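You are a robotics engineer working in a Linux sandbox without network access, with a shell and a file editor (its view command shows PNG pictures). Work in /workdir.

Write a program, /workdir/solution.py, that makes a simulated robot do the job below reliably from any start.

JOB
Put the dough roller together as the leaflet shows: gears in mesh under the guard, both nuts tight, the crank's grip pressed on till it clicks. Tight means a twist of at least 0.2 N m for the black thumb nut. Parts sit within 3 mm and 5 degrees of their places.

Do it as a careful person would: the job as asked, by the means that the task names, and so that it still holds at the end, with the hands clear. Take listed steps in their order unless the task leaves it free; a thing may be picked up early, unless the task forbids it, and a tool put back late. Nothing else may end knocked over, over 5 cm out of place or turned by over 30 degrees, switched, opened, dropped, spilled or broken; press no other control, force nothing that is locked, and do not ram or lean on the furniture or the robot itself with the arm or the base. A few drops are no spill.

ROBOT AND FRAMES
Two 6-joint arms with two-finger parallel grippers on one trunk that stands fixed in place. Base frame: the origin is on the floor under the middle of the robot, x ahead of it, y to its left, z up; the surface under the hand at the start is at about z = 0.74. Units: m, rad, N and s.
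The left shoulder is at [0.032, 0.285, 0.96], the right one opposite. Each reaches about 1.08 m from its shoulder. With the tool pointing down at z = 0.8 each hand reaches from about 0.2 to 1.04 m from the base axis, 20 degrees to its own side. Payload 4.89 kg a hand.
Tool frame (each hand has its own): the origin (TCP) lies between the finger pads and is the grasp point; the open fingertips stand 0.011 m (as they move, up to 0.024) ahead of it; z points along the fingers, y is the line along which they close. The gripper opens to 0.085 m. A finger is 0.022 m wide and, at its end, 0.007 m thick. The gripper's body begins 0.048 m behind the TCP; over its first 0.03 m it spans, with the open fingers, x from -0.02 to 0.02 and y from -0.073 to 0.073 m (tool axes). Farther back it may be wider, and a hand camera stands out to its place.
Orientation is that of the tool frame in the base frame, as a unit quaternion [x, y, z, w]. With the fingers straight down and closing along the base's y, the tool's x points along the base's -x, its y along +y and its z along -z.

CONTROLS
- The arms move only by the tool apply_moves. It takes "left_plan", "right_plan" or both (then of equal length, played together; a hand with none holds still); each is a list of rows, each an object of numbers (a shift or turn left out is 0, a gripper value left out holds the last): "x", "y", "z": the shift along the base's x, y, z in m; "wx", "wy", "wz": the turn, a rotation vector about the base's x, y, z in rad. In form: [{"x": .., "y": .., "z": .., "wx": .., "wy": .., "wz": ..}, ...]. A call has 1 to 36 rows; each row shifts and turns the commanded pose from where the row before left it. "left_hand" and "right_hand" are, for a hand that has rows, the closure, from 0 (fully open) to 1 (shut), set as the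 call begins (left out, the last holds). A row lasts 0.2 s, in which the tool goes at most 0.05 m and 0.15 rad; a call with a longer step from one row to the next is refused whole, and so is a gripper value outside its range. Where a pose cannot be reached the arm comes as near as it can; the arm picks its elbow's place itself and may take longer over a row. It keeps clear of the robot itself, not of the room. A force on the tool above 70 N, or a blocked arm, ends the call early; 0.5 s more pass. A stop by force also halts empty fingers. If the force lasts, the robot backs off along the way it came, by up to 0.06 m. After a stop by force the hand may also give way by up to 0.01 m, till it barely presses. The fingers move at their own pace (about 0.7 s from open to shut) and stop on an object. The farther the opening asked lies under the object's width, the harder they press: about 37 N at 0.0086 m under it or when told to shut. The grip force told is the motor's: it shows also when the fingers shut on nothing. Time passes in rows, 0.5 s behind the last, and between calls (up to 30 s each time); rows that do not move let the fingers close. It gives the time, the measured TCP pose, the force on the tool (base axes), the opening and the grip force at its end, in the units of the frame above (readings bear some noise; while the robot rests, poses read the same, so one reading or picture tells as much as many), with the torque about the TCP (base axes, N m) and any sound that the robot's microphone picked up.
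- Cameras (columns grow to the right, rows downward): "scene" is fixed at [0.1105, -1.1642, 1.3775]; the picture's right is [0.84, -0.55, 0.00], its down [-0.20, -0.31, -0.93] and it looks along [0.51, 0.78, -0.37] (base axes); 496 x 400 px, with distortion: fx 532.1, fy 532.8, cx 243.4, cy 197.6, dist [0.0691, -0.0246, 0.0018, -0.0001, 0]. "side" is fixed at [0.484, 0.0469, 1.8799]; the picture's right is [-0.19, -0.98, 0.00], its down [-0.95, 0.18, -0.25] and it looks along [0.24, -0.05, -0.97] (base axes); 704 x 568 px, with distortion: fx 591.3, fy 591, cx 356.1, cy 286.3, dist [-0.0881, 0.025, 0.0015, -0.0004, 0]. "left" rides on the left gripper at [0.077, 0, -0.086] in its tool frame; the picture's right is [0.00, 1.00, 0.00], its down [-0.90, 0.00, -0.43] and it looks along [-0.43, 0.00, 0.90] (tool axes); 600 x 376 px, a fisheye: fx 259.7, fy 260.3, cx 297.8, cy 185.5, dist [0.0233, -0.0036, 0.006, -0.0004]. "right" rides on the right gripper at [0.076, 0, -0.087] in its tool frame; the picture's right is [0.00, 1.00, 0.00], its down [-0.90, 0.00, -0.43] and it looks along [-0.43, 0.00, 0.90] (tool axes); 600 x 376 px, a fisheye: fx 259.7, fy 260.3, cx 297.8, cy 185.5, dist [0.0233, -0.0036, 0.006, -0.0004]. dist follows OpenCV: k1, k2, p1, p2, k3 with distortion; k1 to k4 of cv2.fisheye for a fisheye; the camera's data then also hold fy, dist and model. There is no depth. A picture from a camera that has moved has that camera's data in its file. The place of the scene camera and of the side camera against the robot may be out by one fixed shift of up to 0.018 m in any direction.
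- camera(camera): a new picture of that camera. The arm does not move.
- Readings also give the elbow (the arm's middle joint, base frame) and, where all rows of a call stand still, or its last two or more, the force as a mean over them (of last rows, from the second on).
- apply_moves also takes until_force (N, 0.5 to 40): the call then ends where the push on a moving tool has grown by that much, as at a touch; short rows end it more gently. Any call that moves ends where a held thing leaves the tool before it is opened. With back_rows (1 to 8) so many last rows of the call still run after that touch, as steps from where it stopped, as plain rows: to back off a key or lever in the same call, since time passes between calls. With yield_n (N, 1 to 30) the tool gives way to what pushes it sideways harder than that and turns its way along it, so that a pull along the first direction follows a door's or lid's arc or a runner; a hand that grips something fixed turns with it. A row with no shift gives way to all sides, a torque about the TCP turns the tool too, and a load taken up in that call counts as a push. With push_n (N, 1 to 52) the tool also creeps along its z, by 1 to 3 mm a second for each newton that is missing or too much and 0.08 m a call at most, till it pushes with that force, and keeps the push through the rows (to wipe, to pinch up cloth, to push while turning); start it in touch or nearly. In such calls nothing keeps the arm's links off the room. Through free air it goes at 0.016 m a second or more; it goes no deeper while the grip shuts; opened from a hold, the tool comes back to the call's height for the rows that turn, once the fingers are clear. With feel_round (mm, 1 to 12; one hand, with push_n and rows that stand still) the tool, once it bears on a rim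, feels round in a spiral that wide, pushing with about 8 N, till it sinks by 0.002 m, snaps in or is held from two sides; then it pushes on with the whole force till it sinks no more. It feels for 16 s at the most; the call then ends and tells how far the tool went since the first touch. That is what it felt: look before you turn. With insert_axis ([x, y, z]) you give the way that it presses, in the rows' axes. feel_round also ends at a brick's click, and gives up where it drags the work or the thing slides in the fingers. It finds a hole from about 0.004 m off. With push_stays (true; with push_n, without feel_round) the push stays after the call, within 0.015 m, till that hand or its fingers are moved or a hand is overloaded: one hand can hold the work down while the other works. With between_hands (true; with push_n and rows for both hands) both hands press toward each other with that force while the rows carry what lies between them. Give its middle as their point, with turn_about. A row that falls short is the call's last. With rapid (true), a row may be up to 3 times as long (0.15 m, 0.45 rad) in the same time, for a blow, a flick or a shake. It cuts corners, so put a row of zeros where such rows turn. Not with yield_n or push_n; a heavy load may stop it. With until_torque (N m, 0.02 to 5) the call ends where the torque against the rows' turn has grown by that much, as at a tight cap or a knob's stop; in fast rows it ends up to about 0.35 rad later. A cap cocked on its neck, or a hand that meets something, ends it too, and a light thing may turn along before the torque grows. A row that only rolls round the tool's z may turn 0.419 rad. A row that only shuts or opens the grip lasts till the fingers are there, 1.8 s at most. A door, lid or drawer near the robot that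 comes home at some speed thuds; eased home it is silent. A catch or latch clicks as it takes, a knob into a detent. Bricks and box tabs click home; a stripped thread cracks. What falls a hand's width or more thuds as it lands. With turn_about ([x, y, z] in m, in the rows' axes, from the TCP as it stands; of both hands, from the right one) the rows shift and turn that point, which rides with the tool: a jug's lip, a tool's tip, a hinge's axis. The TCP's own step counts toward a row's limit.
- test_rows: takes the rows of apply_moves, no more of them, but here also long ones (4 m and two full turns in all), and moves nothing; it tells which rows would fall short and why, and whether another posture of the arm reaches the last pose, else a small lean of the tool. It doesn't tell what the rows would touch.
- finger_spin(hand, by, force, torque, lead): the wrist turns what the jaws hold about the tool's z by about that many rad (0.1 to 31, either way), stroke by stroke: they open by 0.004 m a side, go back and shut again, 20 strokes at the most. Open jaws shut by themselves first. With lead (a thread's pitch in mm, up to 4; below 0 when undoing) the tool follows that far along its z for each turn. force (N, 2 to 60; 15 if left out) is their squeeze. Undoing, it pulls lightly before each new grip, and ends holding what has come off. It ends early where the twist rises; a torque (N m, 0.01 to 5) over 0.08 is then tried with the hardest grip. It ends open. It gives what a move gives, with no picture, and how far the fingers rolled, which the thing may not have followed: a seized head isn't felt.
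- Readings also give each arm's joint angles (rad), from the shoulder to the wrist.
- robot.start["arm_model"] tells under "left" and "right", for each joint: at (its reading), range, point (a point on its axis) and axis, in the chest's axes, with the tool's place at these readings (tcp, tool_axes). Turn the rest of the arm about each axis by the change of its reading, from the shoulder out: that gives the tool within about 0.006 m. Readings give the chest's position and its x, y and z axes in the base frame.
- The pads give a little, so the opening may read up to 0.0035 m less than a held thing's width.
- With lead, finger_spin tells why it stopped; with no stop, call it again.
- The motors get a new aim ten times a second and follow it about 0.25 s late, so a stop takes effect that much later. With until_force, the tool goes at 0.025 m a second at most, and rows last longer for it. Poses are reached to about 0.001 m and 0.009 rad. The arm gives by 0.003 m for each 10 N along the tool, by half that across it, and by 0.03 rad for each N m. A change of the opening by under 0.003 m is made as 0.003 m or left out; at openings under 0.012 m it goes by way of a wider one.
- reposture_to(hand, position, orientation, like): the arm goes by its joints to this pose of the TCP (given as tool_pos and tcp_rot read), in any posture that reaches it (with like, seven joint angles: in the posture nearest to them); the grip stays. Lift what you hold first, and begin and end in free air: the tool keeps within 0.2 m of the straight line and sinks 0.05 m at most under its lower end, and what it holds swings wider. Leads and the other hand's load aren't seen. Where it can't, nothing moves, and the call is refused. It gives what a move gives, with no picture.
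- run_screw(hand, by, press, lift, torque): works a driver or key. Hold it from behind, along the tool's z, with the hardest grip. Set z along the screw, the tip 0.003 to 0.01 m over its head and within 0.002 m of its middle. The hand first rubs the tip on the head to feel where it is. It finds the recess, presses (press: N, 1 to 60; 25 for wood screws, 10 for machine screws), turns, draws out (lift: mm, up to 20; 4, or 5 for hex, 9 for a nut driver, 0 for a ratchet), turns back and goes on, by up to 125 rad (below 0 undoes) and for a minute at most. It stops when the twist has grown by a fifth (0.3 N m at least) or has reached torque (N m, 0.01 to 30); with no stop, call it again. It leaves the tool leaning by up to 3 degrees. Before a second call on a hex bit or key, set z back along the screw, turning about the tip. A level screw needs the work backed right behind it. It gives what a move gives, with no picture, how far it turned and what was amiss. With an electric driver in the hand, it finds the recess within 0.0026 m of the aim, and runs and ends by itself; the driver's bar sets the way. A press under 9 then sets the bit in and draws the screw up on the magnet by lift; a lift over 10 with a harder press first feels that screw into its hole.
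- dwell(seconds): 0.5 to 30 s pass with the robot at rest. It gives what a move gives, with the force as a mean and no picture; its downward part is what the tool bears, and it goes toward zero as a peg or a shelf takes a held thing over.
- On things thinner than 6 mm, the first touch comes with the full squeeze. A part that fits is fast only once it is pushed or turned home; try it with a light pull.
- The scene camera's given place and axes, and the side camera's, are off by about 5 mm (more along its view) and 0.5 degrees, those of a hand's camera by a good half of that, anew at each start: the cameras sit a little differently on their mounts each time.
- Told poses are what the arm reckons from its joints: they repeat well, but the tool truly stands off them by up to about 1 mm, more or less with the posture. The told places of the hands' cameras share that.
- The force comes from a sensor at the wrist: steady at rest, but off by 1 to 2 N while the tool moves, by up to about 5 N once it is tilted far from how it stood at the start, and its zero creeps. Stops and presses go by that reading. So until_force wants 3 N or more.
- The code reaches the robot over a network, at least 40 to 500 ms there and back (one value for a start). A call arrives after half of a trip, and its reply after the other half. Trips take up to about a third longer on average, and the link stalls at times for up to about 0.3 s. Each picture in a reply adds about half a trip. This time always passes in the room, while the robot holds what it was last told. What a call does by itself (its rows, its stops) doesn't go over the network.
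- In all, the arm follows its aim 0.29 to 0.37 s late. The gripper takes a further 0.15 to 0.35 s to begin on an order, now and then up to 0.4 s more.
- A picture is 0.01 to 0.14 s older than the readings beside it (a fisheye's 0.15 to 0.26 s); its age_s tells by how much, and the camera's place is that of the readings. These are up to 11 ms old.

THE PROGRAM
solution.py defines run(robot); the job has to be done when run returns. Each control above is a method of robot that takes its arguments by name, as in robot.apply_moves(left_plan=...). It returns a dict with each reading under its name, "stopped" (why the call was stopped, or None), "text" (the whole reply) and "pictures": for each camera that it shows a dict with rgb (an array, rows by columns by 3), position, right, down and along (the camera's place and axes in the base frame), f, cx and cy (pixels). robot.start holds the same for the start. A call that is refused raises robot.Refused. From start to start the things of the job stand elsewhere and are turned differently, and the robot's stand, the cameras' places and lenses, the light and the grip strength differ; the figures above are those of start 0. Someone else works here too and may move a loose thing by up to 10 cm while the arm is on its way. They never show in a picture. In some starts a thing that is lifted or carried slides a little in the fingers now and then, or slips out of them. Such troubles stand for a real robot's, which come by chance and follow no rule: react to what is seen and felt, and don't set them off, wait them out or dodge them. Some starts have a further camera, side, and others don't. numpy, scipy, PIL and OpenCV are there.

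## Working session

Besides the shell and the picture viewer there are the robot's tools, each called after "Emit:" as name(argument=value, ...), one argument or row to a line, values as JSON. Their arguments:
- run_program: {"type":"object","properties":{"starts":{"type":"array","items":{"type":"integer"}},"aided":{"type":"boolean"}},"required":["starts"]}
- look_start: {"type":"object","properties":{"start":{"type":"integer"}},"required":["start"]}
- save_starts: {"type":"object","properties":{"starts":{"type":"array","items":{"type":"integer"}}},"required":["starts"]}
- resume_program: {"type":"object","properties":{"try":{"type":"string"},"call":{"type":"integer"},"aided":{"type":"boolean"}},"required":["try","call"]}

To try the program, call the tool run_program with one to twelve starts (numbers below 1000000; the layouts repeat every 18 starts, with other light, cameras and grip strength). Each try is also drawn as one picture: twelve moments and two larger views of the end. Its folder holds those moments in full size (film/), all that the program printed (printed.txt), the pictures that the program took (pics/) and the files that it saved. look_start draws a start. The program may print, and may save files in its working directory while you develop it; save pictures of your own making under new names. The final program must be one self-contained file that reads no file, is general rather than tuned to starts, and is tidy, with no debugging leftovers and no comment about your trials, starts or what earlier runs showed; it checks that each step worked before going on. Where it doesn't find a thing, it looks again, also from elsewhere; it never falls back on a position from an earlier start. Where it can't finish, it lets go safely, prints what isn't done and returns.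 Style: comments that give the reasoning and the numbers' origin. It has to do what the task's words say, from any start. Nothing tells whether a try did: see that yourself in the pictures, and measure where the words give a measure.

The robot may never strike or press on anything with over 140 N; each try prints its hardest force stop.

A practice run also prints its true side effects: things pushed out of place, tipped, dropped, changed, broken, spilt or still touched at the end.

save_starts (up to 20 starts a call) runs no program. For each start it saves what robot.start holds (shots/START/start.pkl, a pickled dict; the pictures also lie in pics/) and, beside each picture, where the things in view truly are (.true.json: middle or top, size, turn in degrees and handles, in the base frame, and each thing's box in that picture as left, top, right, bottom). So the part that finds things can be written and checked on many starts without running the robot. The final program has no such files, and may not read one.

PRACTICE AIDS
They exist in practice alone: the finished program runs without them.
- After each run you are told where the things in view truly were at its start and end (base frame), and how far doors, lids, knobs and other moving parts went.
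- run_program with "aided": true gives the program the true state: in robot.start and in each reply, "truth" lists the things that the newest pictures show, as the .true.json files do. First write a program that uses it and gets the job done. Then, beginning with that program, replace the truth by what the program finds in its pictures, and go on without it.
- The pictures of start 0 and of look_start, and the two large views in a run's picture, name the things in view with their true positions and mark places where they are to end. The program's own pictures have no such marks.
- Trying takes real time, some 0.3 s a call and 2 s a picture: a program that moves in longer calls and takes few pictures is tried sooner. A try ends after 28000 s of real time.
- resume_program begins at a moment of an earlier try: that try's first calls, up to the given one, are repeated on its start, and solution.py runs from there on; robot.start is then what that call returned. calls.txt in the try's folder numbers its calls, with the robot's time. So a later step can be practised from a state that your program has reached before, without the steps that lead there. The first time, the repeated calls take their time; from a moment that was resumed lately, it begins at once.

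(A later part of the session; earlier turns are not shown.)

```bash
cd /workdir && cat src/i_* src/k_* 
```

```text
# ---------------------------------------------------------------------------------------------
# Finding things by outline and colour
# ---------------------------------------------------------------------------------------------

def ramp(value, zero, one):
    return np.clip((value - zero) / (one - zero), 0, 1)


def colour_match(colour, rgb, table):
    """How well pixels match a colour, from 0 to 1. Colours are logarithms of ratios to the table's
    own, which takes out exposure and cast; the bounds enclose what the parts were seen to span."""
    red, light, blue = np.moveaxis(np.log(rgb + 8) - np.log(table + 8), -1, 0)
    red, blue = red - light, blue - light
    cool = blue - red
    if colour == "blue":
        return ramp(cool, 0.25, 0.5)
    if colour == "red":
        return ramp(red, 0.22, 0.38) * ramp(blue, -0.35, -0.2)
    if colour == "gold":
        return ramp(blue, -0.12, -0.3) * ramp(light, 0.1, -0.1)
    if colour == "brown":
        return ramp(red, 0.04, 0.13) * ramp(red, 0.5, 0.38) * ramp(blue, -0.32, -0.2) * ramp(light, -0.25, -0.5)
    if colour == "dark":
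        return ramp(light, -0.2, -0.5) * ramp(cool, -0.05, 0.05) * ramp(cool, 0.5, 0.35)
    if colour == "table":
        return ramp(np.abs(cool), 0.11, 0.05) * ramp(light, -0.5, -0.3)
    if colour == "wood":
        return ramp(cool, -0.06, -0.16) * ramp(light, -0.7, -0.4)
    # Steel and white plastic are just a little cooler than the table, or blown out.
    cooler = np.maximum(ramp(cool, -0.03, 0.08), 0.7 * ramp(rgb.min(-1), 235, 250))
    return cooler * ramp(cool, 0.45, 0.3) * ramp(light, -1.0, -0.6)


class Overhead:
    """What the views show on level planes, as if seen from straight above, in cells of 3 mm."""

    CELL, LAYER, DIRECTIONS = 3 * MM, 8 * MM, 8

    def __init__(self, views, floor, low, high):
        self.views, self.floor, self.low = views, floor, np.array(low)
        self.size = 8 * np.ceil((np.array(high) - low) / self.CELL / 8).astype(int)
        self.maps = {}

    def _warp(self, view, layer):
        """The view's pixels under each cell and their weights, worked out for every eighth cell."""
        x, y = np.meshgrid(*(self.low[k] + self.CELL * (np.arange(0, self.size[k], 8) + 3.5) for k in (0, 1)),
                           indexing="ij")
        points = np.stack([x, y, 0 * x + self.floor + layer * self.LAYER], -1)
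        sight = points - view.camera[:3, 3]
        slant = (sight[..., :2] ** 2).sum(-1) / sight[..., 2] ** 2
        weight = view.worth * np.exp(-slant) / (sight ** 2).sum(-1) * (sight @ view.camera[:3, 2] > 0)
        pixels, weight = (cv2.resize(a.astype(np.float32), tuple(map(int, self.size[::-1])))
                          for a in (view.project(points), weight))
        return pixels, weight * cv2.remap(view.open_pixels, pixels, None, cv2.INTER_NEAREST)

    def _blend(self, layer, measure):
        total, weights = 0, 1e-3
        for view in self.views:
            pixels, weight = self._warp(view, layer)
            if weight.max() > 0:
                total, weights = total + measure(view, pixels) * weight[..., None], weights + weight
        return total / weights[..., None] if np.ndim(total) else np.zeros((*self.size, 2), np.float32)

    @staticmethod
    def _edge_field(view, pixels):
        """Gradients with doubled angles, so that both signs agree, and with their length capped."""
        flat = cv2.remap(view.smooth, pixels, None, cv2.INTER_LINEAR)
        dx, dy = cv2.Sobel(flat, -1, 0, 1, scale=0.125), cv2.Sobel(flat, -1, 1, 0, scale=0.125)
        xx, yy, xy = (cv2.transform(p, np.ones((1, 3))) for p in (dx * dx, dy * dy, dx * dy))
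        return np.dstack([xx - yy, 2 * xy]) / (xx + yy + 10.0 ** 2)[..., None]

    def evidence(self, layer, channel):
        """A map, from 0 to 255, of a colour (by name) or of edges (by their normal's direction)."""
        if (layer, channel) not in self.maps:
            if isinstance(channel, str):
                found = {channel: self._blend(layer, lambda view, pixels: cv2.remap(
                    view.colour(channel), pixels, None, cv2.INTER_LINEAR)[..., None])[..., 0]}
            else:
                field = self._blend(layer, self._edge_field)
                found = {k: 255 * cv2.dilate(field @ np.float32([np.cos(a), np.sin(a)]), np.ones((3, 3)))
                         for k, a in enumerate(np.arange(self.DIRECTIONS) * 2 * np.pi / self.DIRECTIONS)}
            self.maps.update({(layer, k): np.clip(v, 0, 255).astype(np.uint8) for k, v in found.items()})
        return self.maps[layer, channel]

    def _mean_evidence(self, points, channels):
        """For each cell, the mean evidence at these points, taken from that cell."""
        total = np.zeros(self.size, np.uint16)
        for (i, j), z, channel in zip(np.round(points[:, :2] / self.CELL).astype(int), points[:, 2], channels):
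            rows, columns = self.size
            source = self.evidence(int(round(z / self.LAYER)), channel)
            total[max(-i, 0):rows - max(i, 0), max(-j, 0):columns - max(j, 0)] += \
                source[max(i, 0):rows - max(-i, 0), max(j, 0):columns - max(-j, 0)]
        return total * np.float32(1 / 255 / len(points))

    def proposals(self, kind, rest, count, free):
        """The likeliest poses of a kind that lies this way, at cells whose middles pass free()."""
        eye = apply(inverse(rest), 0.7 * EZ)
        points, tangents = kind.shape.outline(eye)
        level = (np.abs(tangents @ rest[2, :3]) < 0.3) & ~kind.shape.hides(eye, points)
        points, tangents = (some(a[level], 60) for a in (points, tangents))
        patches = [(colour, apply(rest, some(inner, 20))) for colour, inner in kind.patches]
        for _, inner in patches:
            inner[:, 2] = np.round(inner[:, 2] / self.LAYER / 2) * self.LAYER * 2
        # Turns in steps that move the farthest point by two cells.
        span = np.linalg.norm(apply(rest, points)[:, :2], axis=1).max()
        best, best_yaw = np.zeros(self.size, np.float32), np.zeros(self.size, np.float32)
        for yaw in np.linspace(0, 360, max(24, int(np.pi * span / self.CELL)), endpoint=False):
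            T = turn(EZ, yaw) @ rest
            along = tangents @ T[:3, :3].T
            normals = np.round(np.arctan2(along[:, 0], -along[:, 1]) / np.pi * self.DIRECTIONS).astype(int)
            score = self._mean_evidence(apply(T, points), (normals % self.DIRECTIONS).tolist())
            for colour, inner in patches:
                score *= 0.15 + self._mean_evidence(apply(turn(EZ, yaw), inner), [colour] * len(inner))
            best_yaw[score > best] = yaw
            best = np.maximum(best, score)
        # Likenesses in the leaflet's print or on the next table have none of our table round them.
        around = (span + 0.02) * np.array([T[:3, 0] for T in spun(EZ, 16)])
        best *= 0.3 + 0.7 * ramp(self._mean_evidence(around, ["table"] * 16), 0.1, 0.45)
        cells = np.argwhere((best == cv2.dilate(best, np.ones((7, 7)))) & (best > 0.05))
        cells = cells[np.argsort(-best[tuple(cells.T)])][:400]
        spots = np.c_[self.low + cells * self.CELL, np.full(len(cells), self.floor)]
        keep = free(spots + apply(rest, kind.shape.middle))
        return [(best[i, j], shift(*spot) @ turn(EZ, best_yaw[i, j]) @ rest)
                for (i, j), spot in zip(cells[keep][:count], spots[keep])]


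def some(rows, count):
    return rows[np.linspace(0, len(rows) - 1, min(count, len(rows))).astype(int)]


def best_views(kind, T, views, others, count):
    """The views that show the most of a thing, and the largest."""
    points = apply(T, some(kind.patches[0][1], 20))
    worth = [view.worth * view.pixels_per_metre(points.mean(0)) ** 2 * view.free(points, others).mean()
             for view in views]
    return [views[k] for k in np.argsort(worth)[::-1][:count] if worth[k] > 0.1 * max(worth)]


def judge(kind, T, views, others):
    """How well the views bear out a kind at T, from 0 to 1, and the weight of the evidence.

    The weight grows with each edge sample that is found and shrinks with each that is missing,
    so it tells between two poses that look much alike."""
    support = np.concatenate([np.zeros(0)] + [edge_support(kind.shape, T, view, others)[0] for view in views])
    shares = []
    for colour, points in kind.patches:
        points = apply(T, points)
        matches = [view.sample(view.colour(colour), view.project(points[free])[None])[0] / 255
                   for view in views for free in [view.free(points, others)] if free.any()]
        shares += [np.concatenate(matches).mean()] if matches else []
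    if len(support) < 8:
        return 0.0, -1e3
    return support.mean() * np.sqrt(min(shares, default=1)), (support - 0.4).sum()


def credit(kind, T, view, others, cell=3):
    """A score that tells between the ways in which a thing may lie. Each cell of 3 x 3 px counts
    once: for the pose if it shows the edge or the colour that it should, else against it."""
    support, pixels = edge_support(kind.shape, T, view, others)
    cells, numbers = np.unique(np.round(pixels / cell), axis=0, return_inverse=True)
    best = np.zeros(len(cells))
    np.maximum.at(best, numbers.ravel(), support)
    colour, radius, back = kind.patches[0][0], kind.shape.radius, inverse(T)
    # Pale parts are too like the table for their outline to tell anything.
    if colour == "pale":
        return (best - 0.4).sum()
    eye, middle = view.camera[:3, 3], apply(T, kind.shape.middle)
    steps = np.arange(-1.3 * radius, 1.3 * radius, cell / view.pixels_per_metre(middle))
    rays = middle - eye + np.dstack(np.meshgrid(steps, steps)).reshape(-1, 2) @ axes_from(middle - eye, (3, 5, 1)).T[:2]
    rays = rays[kind.shape.hides(apply(back, eye), apply(back, eye + 2 * rays), 0)]
    fronts = eye + rays * max(0.2, 1 - radius / np.linalg.norm(middle - eye))
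    pixels = view.project(np.r_[[middle], fronts[view.free(fronts, others)]])[None]
    matches = view.sample(view.colour(colour), pixels) / 255 - 0.5
    return (best - 0.4).sum() + (matches * view.sample(view.open_pixels, pixels, cv2.INTER_NEAREST)).sum()


def flipped(kind, T, rests):
    """The other ways in which a thing could lie in the same box, of those that are allowed."""
    middle = shift(*kind.shape.middle)
    for axis in np.eye(3):
        flip = middle @ turn(axis, 180) @ inverse(middle)
        if not kind.alike(flip, np.eye(4)):
            for S, rest in itertools.product(kind.turns, rests):
                # The turn from the resting pose has to be one about the vertical, or nearly.
                tip = T @ flip @ S @ inverse(rest)
                if tip[2, 2] > np.cos(np.radians(12)):
                    x, y, _ = apply(T, kind.shape.middle)
                    yield pose(levelled(tip)[:3, :3], (x, y, kind.footing(T) - kind.footing(rest))) @ rest
                    break


def refine(kind, T, views, others, off, rests=(), askew=0.15, lead=0.0):
    """Fits a thing that lies within off (mm) of T and within askew (mm and degrees) of its height
    and level, also the other ways round that rests allow, over which earlier views give T a lead
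    in credit. Returns the best pose, its quality and its lead."""
    give = (off, off, askew, askew, askew, 8)
    reaches = [reach for reach in (12, 8, 5, 3) if reach <= off] + [2, 1]
    T = fit(kind.shape, T, views, others, give, reaches)
    rivals = [T] + [fit(kind.shape, U, views, others, give, reaches[-3:]) for U in flipped(kind, T, rests)]
    if len(rivals) > 1:
        credits = np.array([sum(credit(kind, U, view, others) for view in views) + lead * (U is T) for U in rivals])
        T, lead = rivals[credits.argmax()], np.diff(np.sort(credits))[-1]
    return T, judge(kind, T, views, others)[0], lead


def fit_roll(kind, T, views, others, rolls):
    """A roller's pose, turned about its axis as its teeth show; the fit starts from each of the rolls."""
    rivals = [fit(kind.shape, T @ turn(EX, roll), views, others, (0.5, 0.3, 0.3, 5, 0.2, 0.2), (1.5, 1, 0.7),
                  T[:3, :3]) for roll in rolls]
    return max(rivals, key=lambda U: judge(kind, U, views, others)[1])


def calibrate(shape, T, views, others, mounts):
    """Fits the frame's pose and both cameras' mounts to many views of it; returns the pose.

    Each view may also be off by itself a little, as the told tool pose is by up to 1 mm."""
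    sizes = [(8, 8, 0.3, 0.03, 0.03, 3)] + [(4, 4, 4, 0.3, 0.3, 0.3)] * 2 + [(0.4, 0.4, 0.4, 0.04, 0.04, 0.04)] * len(views)
    prior = (1.5 / (np.array(sizes) * np.repeat([MM, np.pi / 180], 3))).ravel() ** 2
    total = np.zeros(len(prior))
    for count, reach in enumerate((9, 7, 5, 4, 3, 2, 2, 2)):
        if count % 3 == 0:
            edges = [view.visible_edges(shape, T, others) for view in views]
        blocks = []
        for k, (view, samples) in enumerate(zip(views, edges)):
            if len(samples[0]):
                points, rates, offsets, strength = view.edge_terms(T, samples, reach)
                rows = np.zeros((len(points), len(sizes), 6))
                rows[:, 0] = twist_rows(points, rates, T[:3, 3])
                rows[:, 1 + HANDS.index(view.name)] = rows[:, 3 + k] = \
                    -twist_rows(points, rates, view.camera[:3, 3]) @ np.kron(np.eye(2), view.camera[:3, :3])
                blocks.append(np.c_[rows.reshape(len(points), -1), offsets, strength])
        terms = np.concatenate(blocks)
        step, _ = robust_step(terms[:, :-2], *terms[:, -2:].T, max(0.5, reach / 3), prior, -total)
        total += step
        frame_step, *steps = step.reshape(-1, 6)
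        T = twisted(T, frame_step)
        for hand, twist in zip(HANDS, steps):
            mounts[hand] = mounts[hand] @ twisted(np.eye(4), twist)
        for view, twist in zip(views, steps[2:]):
            view.slack = view.slack @ twisted(np.eye(4), twist)
    return T


# ---------------------------------------------------------------------------------------------
# Getting about
# ---------------------------------------------------------------------------------------------

# An idle arm waits folded at its own side, out of the other one's way.
PARKED = joints_for("right", shift(0.3, -0.62, 1.2) @ DOWN)


def raised(q, angle):
    """The posture with the shoulder drawn back and the tool's direction kept."""
    return q - angle * np.array([0, 1, 0, 1, 0, 0])


def joint_line(hand, a, b, step, swing):
    """Postures after a up to b, so close that the tool goes at most step (m) and swing (rad)."""
    count = 4
    while True:
        postures = np.linspace(a, b, count + 1)
        tools = tool_at(hand, postures)
        steps = np.linalg.norm(np.diff(tools[:, :3, 3], axis=0), axis=1)
        cosines = (np.einsum("nij,nij->n", tools[1:, :3, :3], tools[:-1, :3, :3]) - 1) / 2
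        excess = max(steps.max() / step, np.arccos(min(1, cosines.min())) / swing)
        if excess <= 1:
            return postures[1:]
        count = int(count * excess) + 1


@functools.lru_cache
def viewpoints(distance, elevations):
    """Tool poses whose camera sees the origin 12 degrees above the picture's middle, past the fingers."""
    return np.array([turn(EZ, azimuth) @ turn(EY, 90 + elevation) @ shift(z=-distance) @ turn(EZ, roll)
                     @ turn(EX, -12) @ inverse(CAMERA_ON_TOOL) for elevation in elevations
                     for azimuth in range(0, 360, 30) for roll in range(0, 360, 30)])


class Mover:
    """Takes the arms from pose to pose without touching anything."""

    # Long ways are gone this high over the table: above the guard, the tallest loose part,
    # in case somebody has put it elsewhere.
    TRAVEL_HEIGHT = 0.16
    MARGIN = 0.012

    def __init__(self, arms, world):
        self.arms, self.world = arms, world
        # For each hand, None or the thing that it holds and that thing's pose in the tool frame.
        self.loads = {hand: None for hand in HANDS}
        # The tool poses at which something went wrong: the next attempt had better be different.
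        self.troubles = []

    def wariness(self, tools):
        """A cost for each of the tool poses: 2 for every trouble within some 3 cm and 15 degrees of it."""
        costs = np.zeros(tools.shape[:-2])
        for T in self.troubles:
            cosines = ((tools[..., :3, :3] * T[:3, :3]).sum((-1, -2)) - 1) / 2
            costs += 2 * np.exp(20 * (cosines - 1) - ((tools[..., :3, 3] - T[:3, 3]) ** 2).sum(-1) / 0.04 ** 2)
        return costs

    def obstacles(self, hand, *without, other_at=None):
        """What this hand has to spare; the other arm counts where it is, or in the postures given."""
        held = [load[0] for load in self.loads.values() if load]
        other = OTHER[hand]
        other_arm = stout_spheres(other, self.arms.joints(other) if other_at is None else other_at).reshape(-1, 4)
        return Obstacles(self.world.items(*held, *without) + self.world.unseen, other_arm)

    def _spheres(self, hand):
        spheres = hand_spheres(self.arms.opening(hand))
        if self.loads[hand]:
            thing, in_hand = self.loads[hand]
            spheres = np.r_[spheres, placed(in_hand, thing.kind.spheres)]
        return spheres

    def route(self, hand, goal):
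        """Postures to pass through on the way to the joints goal, with the goal as the last."""
        start, spheres, obstacles = self.arms.joints(hand), self._spheres(hand), self.obstacles(hand)
        ceiling = FLOOR + self.TRAVEL_HEIGHT

        def room(postures):
            return min(obstacles.clearance(placed(tool_at(hand, postures), spheres)),
                       obstacles.arm_clearance(hand, postures))

        def lowest(postures):
            return placed(tool_at(hand, postures), spheres)[..., 2].min() - 0.004

        def clear(a, b):
            # Near an end that is itself close to something, it is enough not to come closer.
            margin = min([self.MARGIN] + [0.8 * room(end) for end in (a, b) if end is start or end is goal])
            postures = joint_line(hand, a, b, 0.015, 0.1)
            return all(room(part) > margin for part in np.array_split(postures, len(postures) // 8 + 1))

        def aloft(q, extra, straight):
            """A posture above the ceiling: straight up if that is asked and in reach, else swung up."""
            above = joints_for(hand, moved(tool_at(hand, q), EZ * (max(0, ceiling - lowest(q)) + 0.4 * extra)))
            if straight and np.isfinite(strain(above)):
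                return above
            angle = next((angle for angle in np.arange(0, 0.9, 0.03) if lowest(raised(q, angle)) > ceiling), 0.9)
            return raised(q, angle + extra)

        distance, angle = gap_between(tool_at(hand, start), tool_at(hand, goal))
        if (distance < 0.06 and angle < 30 or lowest(np.linspace(start, goal, 12)) > ceiling) and clear(start, goal):
            return [goal]
        random = np.random.default_rng(0)
        for attempt in range(200):
            # First simply higher and higher, then with ever wider detours.
            spread = max(0, attempt - 11) / 200 * np.array([0.6, 0.6, 0.9, 0.9, 0.9, 1.5])
            vias = [aloft(end, 0.08 * (attempt % 6), attempt % 12 < 6) + spread * random.normal(size=6)
                    for end in (start, goal)]
            if np.isfinite(strain(np.array(vias))).all() and lowest(np.linspace(*vias, 12)) > ceiling - 0.01:
                if clear(start, vias[0]) and clear(vias[1], goal) and clear(*vias):
                    return [*vias, goal]
        raise Setback("there is no free way for the arm")

    def go(self, hand, goal, alone=True):
        """Brings the tool to goal; the other arm makes room first, unless it is wanted where it is."""
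        if alone:
            self.park(OTHER[hand])
        joints = joints_for(hand, goal)
        if not np.isfinite(strain(joints)):
            raise Setback("a pose is out of reach")
        # Rows stay under the robot's limits of 0.05 m and 0.15 rad; loads are carried more slowly.
        step = 0.035 if self.loads[hand] else 0.047
        path, last = line_between(self.arms.aim[hand], self.arms.tool(hand), step), self.arms.joints(hand)
        for posture in self.route(hand, joints):
            if np.abs(posture - last).max() > 1e-3:
                path += list(tool_at(hand, joint_line(hand, last, posture, step, 0.135)))
                path.append(path[-1])
            last = posture
        stopped = self.arms.follow({hand: path + [goal]}, rest=1)
        distance, angle = gap_between(self.arms.tool(hand), goal)
        if stopped or distance > 0.008 or angle > 3:
            self.troubles.append(goal)
            raise Setback(stopped or "the arm fell short of a pose")

    def park(self, hand):
        if np.abs(self.arms.joints(hand) - PARKED).max() > 0.05:
            self.go(hand, tool_at(hand, PARKED), alone=False)

    def gripper(self, hand):
        return gripper_shape(self.arms.opening(hand)), self.arms.tool(hand)

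    def look(self, hand):
        if self.loads[hand]:
            thing, in_hand = self.loads[hand]
            thing.pose = self.arms.tool(hand) @ in_hand
        return self.arms.look(hand, self.world.items())

    def look_at(self, points, distance, elevations, hands=HANDS, unlike=(), through=(), beside=None):
        """An empty hand's picture of one or more points from that far, if possible from other sides than the
        views in unlike. The things in through may stand in the line of sight. The other arm is parked
        first, unless beside holds the postures that it is at work in."""
        points = np.reshape(points, (-1, 3))
        target, lowest = points.mean(0), FLOOR + self.TRAVEL_HEIGHT * (1 if beside is None else 0.5)
        tools = moved(viewpoints(distance, elevations), target)
        cameras = tools @ CAMERA_ON_TOOL
        costs, postures = [], []
        for hand in hands:
            postures.append(joints_for(hand, tools))
            cost = strain(postures[-1]) + 0.15 * np.nan_to_num(np.abs(postures[-1] - self.arms.joints(hand))).sum(1)
            cost += 5 * np.linalg.norm(apply(MIRROR[hand], ARM_BASE) - target)
            for view in unlike:
                same_side = unit(cameras[:, :3, 3] - target) @ unit(view.camera[:3, 3] - target)
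                same_roll = cameras[:, :3, 0] @ view.camera[:3, 0]
                cost += 3 * np.exp(4 * (same_side - 1)) + 1.5 * np.exp(1.5 * (same_roll - 1))
            costs.append(cost + 1.5 * (1 + tools[:, 2, 2]) + self.wariness(tools))
        blockers = self.world.items(*through) + ([] if beside is None else [self.gripper(OTHER[hands[0]])])
        obstacles = [self.obstacles(hand, other_at=PARKED if beside is None else beside) for hand in hands]

        def shown(eye):
            """The share of the points that show from there. A single point has to do so by a margin."""
            return 1 - np.mean(np.any([np.zeros(len(points))] + [
                shape.hides(apply(inverse(T), eye), apply(inverse(T), points), 0.005 if len(points) == 1 else 0.001)
                for shape, T in blockers], 0))

        for k, n in zip(*np.unravel_index(np.argsort(costs, axis=None), np.shape(costs))):
            if not np.isfinite(costs[k][n]):
                break
            hand, spheres = hands[k], placed(tools[n], hand_spheres(FULL_OPENING))
            if (spheres[:, 2].min() > lowest
                    and min(obstacles[k].clearance(spheres), obstacles[k].arm_clearance(hand, postures[k][n])) > 0.03
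                    and shown(cameras[n, :3, 3]) > 0.4):
                self.go(hand, tools[n], alone=beside is None)
                self.arms.open_to(hand, FULL_OPENING)
                return self.look(hand)
        if distance < 0.5:
            return self.look_at(points, distance + 0.06, elevations, hands, unlike, through, beside)
        if beside is None and through is not self.world.things:
            # Something that lies deep between others shows at least in part from right above.
            return self.look_at(points, 0.26, (70, 85), HANDS, unlike, self.world.things)
        raise Setback("no camera can be brought to look there")
```

```bash
cd /workdir && cat src/l_* src/m_* 
```

```text
# ---------------------------------------------------------------------------------------------
# Choosing hands and grasps
# ---------------------------------------------------------------------------------------------

class Stop:
    """A pose at which a part is taken or let go, and what each grasp of each hand costs there.

    Costs start as lower bounds from reach and lean. The slow test for room is made on demand."""

    # The open hand comes and goes along its fingers, over this length.
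    RUN_IN = 0.045
    # The gap on either side between the open fingers and the part: the widest that fits is used.
    PLAYS = 0.009, 0.004

    def __init__(self, kind, T, items, way=(0.045 * EZ,), liking=None):
        """way holds the shifts from T that the part comes through, the farthest first. liking gives
        further costs of tool poses. The other arm is parked meanwhile."""
        self.kind, self.pose, self.items, self.way = kind, T, items, np.reshape(way, (-1, 3))
        tools = (T @ kind.turns)[:, None] @ kind.grasps
        # The wrist would meet the table at more than 65 degrees from the vertical.
        upright = -tools[..., 2, 2]
        costs = np.where(upright > 0.42, kind.grasp_costs + 3 * (1 - upright), np.inf)
        for width in np.unique(kind.widths):
            spheres = hand_spheres(width)
            lowest = (tools[..., 2, :3] @ spheres[:, :3].T - spheres[:, 3]).min(-1) + tools[..., 2, 3]
            costs[(kind.widths == width) & (lowest < FLOOR + MM)] = np.inf
        costs = costs + (liking(tools) if liking else 0)
        self.costs = np.array([costs + strain(joints_for(hand, tools)) for hand in HANDS], np.float32)
        self.best, self.plays = self.costs.min(1), {}

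    def shun(self, wariness):
        """Adds the costs that wariness gives for the tool poses; returns the stop."""
        self.costs += wariness((self.pose @ self.kind.turns)[:, None] @ self.kind.grasps)
        self.best = self.costs.min(1)
        return self

    def obstacles(self):
        return {hand: Obstacles(self.items, stout_spheres(OTHER[hand], PARKED)) for hand in HANDS}

    def choice(self, h, j):
        """The cheapest variant of grasp j for hand h: the part's pose under its symmetry, and the play."""
        m = self.costs[h, :, j].argmin()
        return self.pose @ self.kind.turns[m], self.plays[h, m, j]

    def settled(self, h, j):
        """Whether the cost of this grasp is exact; if it is not, one more variant is tested."""
        m = self.costs[h, :, j].argmin()
        if (h, m, j) in self.plays:
            return True
        tool = self.pose @ self.kind.turns[m] @ self.kind.grasps[j]
        cost, self.plays[h, m, j] = self._crowding(HANDS[h], tool, self.kind.widths[j])
        self.costs[h, m, j] += cost
        self.best[h, j] = self.costs[h, :, j].min()
        return False

    def _crowding(self, hand, tool, width):
        obstacles = self.obstacles[hand]
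        corners = np.r_[self.way, np.zeros((1, 3))]
        shifts = np.concatenate([np.linspace(a, b, 3, endpoint=False) for a, b in zip(corners, corners[1:])]
                                + [corners[-1:]])
        carried = np.array([moved(tool, by) for by in shifts])
        backed = np.array([tool @ shift(z=-back) for back in np.linspace(0, self.RUN_IN, 4)])
        gap = obstacles.clearance(placed(carried, hand_spheres(width)))
        if gap > MM and obstacles.arm_clearance(hand, joints_for(hand, np.r_[carried[::3], backed[-1:]])) > 0.012:
            for play in self.PLAYS:
                open_gap = obstacles.clearance(placed(backed, hand_spheres(width + 2 * play)))
                if open_gap > (3 * MM if play > self.PLAYS[-1] else MM):
                    return 2 * (1 - ramp(min(gap, open_gap), 0, 7 * MM)) ** 2 + 0.3 * (play < self.PLAYS[0]), play
        return np.inf, 0.0

    def cheapest(self):
        """The cost, hand and grasp of the best way to hold the part here."""
        while True:
            h, j = np.unravel_index(self.best.argmin(), self.best.shape)
            if not np.isfinite(self.best[h, j]) or self.settled(h, j):
                return self.best[h, j], h, j


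# Setting a part down and taking it anew is worth this much awkwardness.
REGRASP_COST = 6.0


def plan_carries(start, goals, waysides=(), most=3):
    """The cheapest chain of carries from start to one of the goals, by way of the wayside stops.
    Returns its cost and a list of (from, to, hand, grasp), which is empty if there is no chain."""
    stops = [*goals, *waysides]
    table = np.array([stop.best for stop in stops]).reshape(len(stops), -1)
    while True:
        # rests[k] holds, for each stop, the cost from there on with at most k more carries.
        rests = [np.where(np.arange(len(stops)) < len(goals), 0, np.inf)]
        for _ in range(most - 1 if waysides else 0):
            onward = (table + (table + rests[-1][:, None]).min(0)).min(1) + REGRASP_COST
            rests.append(np.minimum(rests[0], onward))
        chain, here, total = [], start, None
        for rest in rests[::-1]:
            costs = here.best.ravel() + table + rest[:, None]
            k, grasp = np.unravel_index(costs.argmin(), costs.shape)
            total = costs[k, grasp] if total is None else total
            if not np.isfinite(total):
                return total, []
            chain.append((here, stops[k], *np.unravel_index(grasp, here.best.shape)))
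            here = stops[k]
            if k < len(goals):
                break
        if all(stop.settled(h, j) for *ends, h, j in chain for stop in ends):
            return total, chain
        for _, stop, _, _ in chain:
            table[stops.index(stop)] = stop.best.ravel()


# ---------------------------------------------------------------------------------------------
# Looking
# ---------------------------------------------------------------------------------------------

class Eyes:
    """Finds the things, and measures them from close by."""

    # Each hand's looks over its own half of the table: x, |y|, and the tool's lean and roll.
    SURVEY = ((0.42, 0.42, 0, 0), (0.62, 0.46, 0, -70), (0.78, 0.38, 15, -130),
              (0.78, 0.1, 15, 140), (0.62, 0.12, 0, 60), (0.42, 0.1, 0, 0))
    # At this height the fingers pass well over the leaflet.
    SURVEY_HEIGHT = 1.12
    # Shares of a kind's clarity: above SURE it is the real thing, below DOUBTFUL it is not,
    # and from close by LIKELY is enough.
    SURE, LIKELY, DOUBTFUL = 0.75, 0.6, 0.4

    def __init__(self, arms, world, mover):
        self.arms, self.world, self.mover, self.kinds = arms, world, mover, world.kinds

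    def _survey(self, attempt):
        views = []
        for hand, (x, y, lean, roll) in itertools.product(HANDS, self.SURVEY):
            tool = shift(x, -y, self.SURVEY_HEIGHT) @ turn(EY, -lean) @ turn(EZ, -roll - 70 * attempt) @ DOWN
            with contextlib.suppress(Setback):
                self.mover.go(hand, MIRROR[hand] @ tool @ MIRROR[hand])
                views.append(self.mover.look(hand))
        return views

    def _beside_frame(self, attempt):
        """Steep views of the table on both sides of the frame, each time from somewhat elsewhere."""
        views = []
        for side, (x, y) in itertools.product((1, -1), ((-0.12, 0.18), (-0.1, 0.42), (0.14, 0.42), (0.14, 0.18))):
            target = self.world.frame.pose[:3, 3] + (x, side * (y + 0.08 * (attempt % 2)), 0)
            with contextlib.suppress(Setback):
                views.append(self.mover.look_at(target, 0.38, (70 - 10 * attempt, 85), unlike=views[-1:],
                                                through=self.world.things))
        return views

    def views_of(self, thing, count, distance, elevations, hands=HANDS, unlike=()):
        """Views of a thing by one hand, each from another side."""
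        views = []
        through = [thing] + self.world.fitted * (thing is self.world.frame)
        for _ in range(count):
            views.append(self.mover.look_at(thing.middle, distance, elevations, hands, [*unlike, *views], through))
            hands = (views[0].name,)
        return views

    def get_bearings(self):
        """Finds frame and leaflet, and calibrates the cameras on the frame. Returns the views."""
        world, unseen = self.world, self.world.unseen
        for attempt in range(3):
            world.things, world.unseen = [], unseen
            self.arms.mounts.update({hand: np.eye(4) for hand in HANDS})
            views = self._survey(attempt)
            for kind in (self.kinds.frame, self.kinds.leaflet):
                found = world.search(kind, Overhead(views, FLOOR, *world.AREA), [kind.first_rest], 4)
                world.things += [thing for thing in found[:1] if thing.quality > self.DOUBTFUL * kind.clarity]
            # A leaflet that three surveys do not show is not in the arms' way.
            if world.all(self.kinds.frame) and (world.all(self.kinds.leaflet) or attempt == 2):
                frame, world.unseen = world.frame, []
                close = [view for hand in HANDS[::-1] for view in self.views_of(frame, 6, 0.33, (40, 60, 80), (hand,))]
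                frame.pose = calibrate(frame.kind.shape, frame.pose, close, world.items(frame), self.arms.mounts)
                qualities = [judge(frame.kind, frame.pose, [view], world.items(frame))[0] for view in close]
                if np.percentile(qualities, 20) > self.LIKELY * frame.kind.clarity:
                    return views + close
        raise Setback("the frame is nowhere to be seen")

    def take_stock(self, views):
        """Finds all loose parts, and the boards that some of them lie on."""
        world, kinds = self.world, self.kinds
        for attempt in range(4):
            views = views[-24:] + (self._survey(attempt) if attempt == 2 else []) + self._beside_frame(attempt)
            overhead = Overhead(views, FLOOR, *world.AREA)
            for kind, count in kinds.stock:
                # Only the tall guard topples by itself; for the others that is a late resort.
                rests = [kind.first_rest] + (kind.rests if kind is kinds.guard or attempt > 1 else [])
                for thing in world.search(kind, overhead, rests, count + 3) if len(world.all(kind)) < count else ():
                    if len(world.all(kind)) < count and thing.quality > self.DOUBTFUL * kind.clarity:
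                        world.things.append(thing)
                        if thing.quality < self.SURE * kind.clarity and not self._confirm(thing, rests):
                            world.things.remove(thing)
            missing = [kind.name for kind, count in kinds.stock if len(world.all(kind)) < count]
            if not missing:
                self._tell_rollers(views)
                self._find_boards(overhead)
                world.mark_bounds()
                return
        raise Setback("not found: " + ", ".join(missing))

    def _tell_rollers(self, views):
        """The drive roller is the one that shows more of a hexagon beyond its shaft."""
        def lead(thing):
            others = self.world.items(thing)
            best = best_views(thing.kind, thing.pose, views, others, 8)
            return np.subtract(*(judge(kind, thing.pose, best, others)[1] for kind in (self.kinds.drive, self.kinds.top)))
        max(self.world.all(self.kinds.top), key=lead).kind = self.kinds.drive

    def _find_boards(self, overhead):
        """The boards are mostly hidden, so the parts on them hint at where they are."""
        world, kinds = self.world, self.kinds
        drive, top, plate = (grounded(world.all(kind)[0].pose) for kind in (kinds.drive, kinds.top, kinds.plate))
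        hints = {kinds.rack: [T @ shift(y=y) for T in (drive, top) for y in (-0.036, 0.036)],
                 kinds.board: [plate @ S @ shift(0.045) for S in kinds.plate.turns]}
        for kind, poses in hints.items():
            world.things += world.search(kind, overhead, [kind.first_rest], 2, hints=map(grounded, poses))[:1]

    def _close_views(self, thing):
        return self.views_of(thing, 2, 0.25 + 0.6 * thing.kind.shape.radius, (50, 70))

    def _confirm(self, thing, rests):
        try:
            return self.measure(thing, self._close_views(thing), 8, rests)
        except Setback:
            return False

    def measure(self, thing, views, off, rests=None):
        """Fits a thing that lies on the table, within off (mm); tells whether the views bear it out."""
        kind, T, rests = thing.kind, thing.pose, rests or [thing.kind.first_rest, *thing.kind.rests]
        if thing is self.world.frame:
            T, rests = grounded(T), ()
        # Earlier views count for no more than one good new one, in case they were misread.
        T, quality, lead = refine(kind, T, views, self.world.items(thing), off, rests,
                                  4 if thing.fallen else 0.15, min(thing.lead, 30))
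        if quality > self.LIKELY * kind.clarity:
            self.world.move(thing, T)
            thing.lead = lead
        return quality > self.LIKELY * kind.clarity

    def _gone(self, thing, views):
        """Whether a thing is missing from its place, as far as the views show that place well."""
        kind, others = thing.kind, self.world.items(thing)
        points = apply(thing.pose, some(kind.patches[0][1], 20))
        views = [view for view in views if view.worth > 0.7 and view.pixels_per_metre(thing.middle) > 600
                 and view.free(points, others).mean() > 0.7]
        return bool(views) and refine(kind, thing.pose, views, others, 3)[1] < self.DOUBTFUL * kind.clarity

    def inspect(self, thing):
        """Measures a thing from close by, and finds whatever has been moved in its neighbourhood."""
        views = [] if thing.fallen else self._close_views(thing)
        if thing.fallen or not self.measure(thing, views, 8):
            views = self.find_again(thing)
        if thing.kind in (self.kinds.drive, self.kinds.top):
            rolls = np.arange(0, 360 / len(thing.kind.turns), 7.5)
            thing.pose = fit_roll(thing.kind, thing.pose, views, self.world.items(thing), rolls)
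        for other in [self.world.frame, *self.world.loose]:
            if other is not thing and self._gone(other, views):
                with contextlib.suppress(Setback):
                    self.find_again(other)

    def find_again(self, thing):
        """Looks for a thing round its last place, then everywhere. Returns close views of it."""
        world, kind, last = self.world, thing.kind, thing.pose
        without, views, thing.lead = [thing] + world.fitted * (thing is world.frame), [], 0

        def search(views, reach):
            area = (thing.middle[:2] - reach, thing.middle[:2] + reach) if reach else world.AREA
            found = world.search(kind, Overhead(views, FLOOR, *area), [kind.first_rest, *kind.rests], 8, without,
                                 [thing.pose], thing.fallen)
            return [other.pose for other in found if other.quality > self.DOUBTFUL * kind.clarity]

        for attempt in range(4):
            if attempt < 2:
                with contextlib.suppress(Setback):
                    views += self.views_of(thing, 3, 0.36, (60, 75, 88), unlike=views)
            else:
                views = self._survey(attempt) + self._beside_frame(attempt - 2)
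            # If the first search was in vain, the part may have been knocked askew.
            thing.fallen |= attempt > 0 and thing is not world.frame
            for T in search(views, 0.3 * (attempt < 2))[:3]:
                world.move(thing, T)
                with contextlib.suppress(Setback):
                    close = self._close_views(thing)
                    if thing.fallen:
                        # Only from close by does it show which of its sides a small part has come to lie on.
                        thing.pose = (search(close + views, kind.shape.radius + 0.05) + [T])[0]
                    if self.measure(thing, close, 8):
                        return close
                world.move(thing, last)
        raise Setback(f"the {kind.name} is nowhere to be seen")

    def hexagon_roll(self):
        """How far (degrees) the drive roller is turned from having a flat of its hexagon on top."""
        world, shape, views = self.world, Shape([hexagon()], step=1), []
        drive = world.all(self.kinds.drive)[0]
        for _ in range(3):
            target = apply(world.frame.pose @ DRIVE_SEAT, shape.middle + (-0.008, 0, 0))
            views.append(self.mover.look_at(target, 0.19, (30, 45, 60), unlike=views, through=[drive]))
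        others, seat = world.items(drive), world.frame.pose @ DRIVE_SEAT
        # Each view has its own small error of place, so only the turns are pooled.
        rolls, supports = np.arange(-30, 30, 1.5), 0
        for view in views:
            poses = [fit(shape, seat @ turn(EX, roll), [view], others, (1, 1, 1, 0.01, 0.3, 0.3), (1.5, 1, 0.7),
                         seat[:3, :3]) for roll in rolls]
            supports += np.array([edge_support(shape, T, view, others)[0].mean() for T in poses])
        return rolls[ndimage.gaussian_filter1d(supports, 2, mode="wrap").argmax()]

    def locate_frame(self, view):
        """Corrects the frame's pose to what this camera sees from this posture."""
        frame = self.world.frame
        others = self.world.items(frame)
        if len(view.visible_edges(frame.kind.shape, frame.pose, others)[0]) < 60:
            return
        # Its height and level give by as much as the arm's told pose may be off.
        T = fit(frame.kind.shape, grounded(frame.pose), [view], others, (1.5, 1.5, 0.7, 0.07, 0.07, 0.3), (3, 2, 1, 0.7))
        if judge(frame.kind, T, [view], others)[0] < self.DOUBTFUL * frame.kind.clarity:
            raise Setback("the frame is not where it was")
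        self.world.move(frame, T)

    def _fit_held(self, hand, views):
        """The held part's quality and pose in the views, and whether it has plainly slid in the fingers."""
        (thing, in_hand), tool = self.mover.loads[hand], views[0].tool
        kind, others = thing.kind, self.world.items(thing) + [self.mover.gripper(hand)]
        pads = shift(z=finger_lead(views[0].opening) - 0.01)

        def fitted(start, give, reaches):
            T = fit(kind.shape, tool @ start, views, others, give, reaches, tool[:3, :3], (inverse(in_hand) @ pads)[:3, 3])
            return sum(credit(kind, T, view, others) for view in views), T

        # Between the pads it can shift and swing, but hardly go across them. Only two views fix all of that.
        give = (2, 0.5, 0.7, 1, 2, 1) if len(views) == 1 else (3, 1, 3, 1.5, 5, 1.5)
        score, T = fitted(in_hand, give, (3, 2, 1, 0.7))
        rivals = [fitted(pads @ at(x, 0, z) @ turn(EY, swing) @ inverse(pads) @ in_hand, (3, 0.5, 3, 1, 6, 1), (4, 3, 2, 1, 0.7))
                  for x, z, swing in itertools.product((-6, 0, 6), (0, 5, 10), (-10, 0, 10))]
        best, slid = max(rivals, key=lambda rival: rival[0])
        # With more freedom a fit is always a little better; that alone does not show a slide.
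        plain = best > score + 10 + 0.3 * abs(score)
        L('  HELD', len(views), round(score), round(best), 'SLID' * int(plain), np.r_[1e3, 1e3, 1e3, 57.3, 57.3, 57.3] * (twist_between(T @ shift(*kind.shape.middle), slid @ shift(*kind.shape.middle)) @ np.kron(np.eye(2), tool[:3, :3])))  #DBG
        T = slid if plain else T
        return judge(kind, T, views, others)[0] / kind.clarity, T, plain

    def _side_view(self, hand, view, bound_for):
        """The other hand's picture of what this one holds. Its camera is aligned on the frame as the
        first view shows that, so that the errors of both arms drop out."""
        frame, thing = self.world.frame, self.mover.loads[hand][0]
        points, postures = apply(thing.pose, thing.kind.spheres[:, :3]), joints_for(hand, np.array([view.tool, bound_for]))
        side = self.mover.look_at(points, 0.2, (20, 35, 50), (OTHER[hand],), [view] * 3, [thing], postures)
        if unit(side.camera[:3, 3] - thing.middle) @ unit(view.camera[:3, 3] - thing.middle) > 0.85:
            raise Setback("the side view is too like the first")
        others = self.world.items(frame) + [self.mover.gripper(hand)]
        T = fit(frame.kind.shape, frame.pose, [side], others, (2, 2, 2, 0.15, 0.15, 0.3), (4, 3, 2, 1, 0.7))
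        if judge(frame.kind, T, [side], others)[0] < self.DOUBTFUL * frame.kind.clarity:
            raise Setback("the side view does not show the frame")
        L('  side', side.n, (side.camera[:3, 3] - thing.middle) @ frame.pose[:3, :3] * 1e3, np.r_[1e3, 1e3, 1e3, 57.3, 57.3, 57.3] * twist_between(frame.pose, T))  #DBG
        side.slack = inverse(side.camera) @ frame.pose @ inverse(T) @ side.camera
        return side

    def locate_held(self, hand, view, bound_for=None, twice=False):
        """Corrects the pose of the held part in the hand: it may have slid or swung between the pads.

        The hand's own camera cannot tell much about shifts along its line of sight. So if asked, or in
        doubt, the other hand looks too, clear of the tool's way to the pose that it is bound_for."""
        thing, _ = self.mover.loads[hand]
        quality, T, slid = self._fit_held(hand, [view])
        if bound_for is not None and (twice or slid or quality < self.LIKELY):
            with contextlib.suppress(Setback):
                quality, T, _ = self._fit_held(hand, [view, self._side_view(hand, view, bound_for)])
        if quality < self.DOUBTFUL:
            raise Setback(f"the {thing.kind.name} does not sit in the hand as it should")
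        thing.pose = T
        self.mover.loads[hand] = thing, inverse(view.tool) @ T

    def crank_roll(self, crank, view):
        """How far (degrees) the crank, which sits on its hexagon, is turned from hanging straight down."""
        frame, others = self.world.frame.pose, self.world.items(crank)

        def roll_at(T):
            return np.degrees(twist_between(crank_seat(0), inverse(frame) @ T)[3])

        rivals = [fit(crank.kind.shape, frame @ crank_seat(roll_at(crank.pose) + by), [view], others,
                      (0.5, 0.3, 0.3, 4, 0.2, 0.2), (3, 2, 1, 0.7), frame[:3, :3], (0, 0, 0)) for by in range(-9, 10, 3)]
        return roll_at(max(rivals, key=lambda T: judge(crank.kind, T, [view], others)[1]))

    def view_of_fitted(self, thing, unlike):
        """A close view of the uppermost piece of a fitted part, from another side than the views in unlike."""
        corners = apply(thing.pose, thing.kind.shape.corners)
        target = np.r_[thing.middle[:2], corners[:, 2].max()]
        return self.mover.look_at(target, 0.24, (35, 55, 75), unlike=unlike, through=[thing])

    def locate_fitted(self, thing, view, seats):
        """Fits a part on the frame, starting from each of the seats; notes the best pose and returns its quality."""
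        frame, others = self.world.frame.pose, self.world.items(thing)
        rivals = [fit(thing.kind.shape, frame @ seat, [view], others, (1, 1, 1, 3, 1, 1), (3, 2, 1, 0.7), frame[:3, :3])
                  for seat in seats]
        qualities, weights = np.array([judge(thing.kind, T, [view], others) for T in rivals]).T
        # The first seat is the expected one: another has to be clearly better.
        best = (weights - 3 * (np.arange(len(seats)) > 0)).argmax()
        self.world.move(thing, rivals[best])
        return qualities[best]
```

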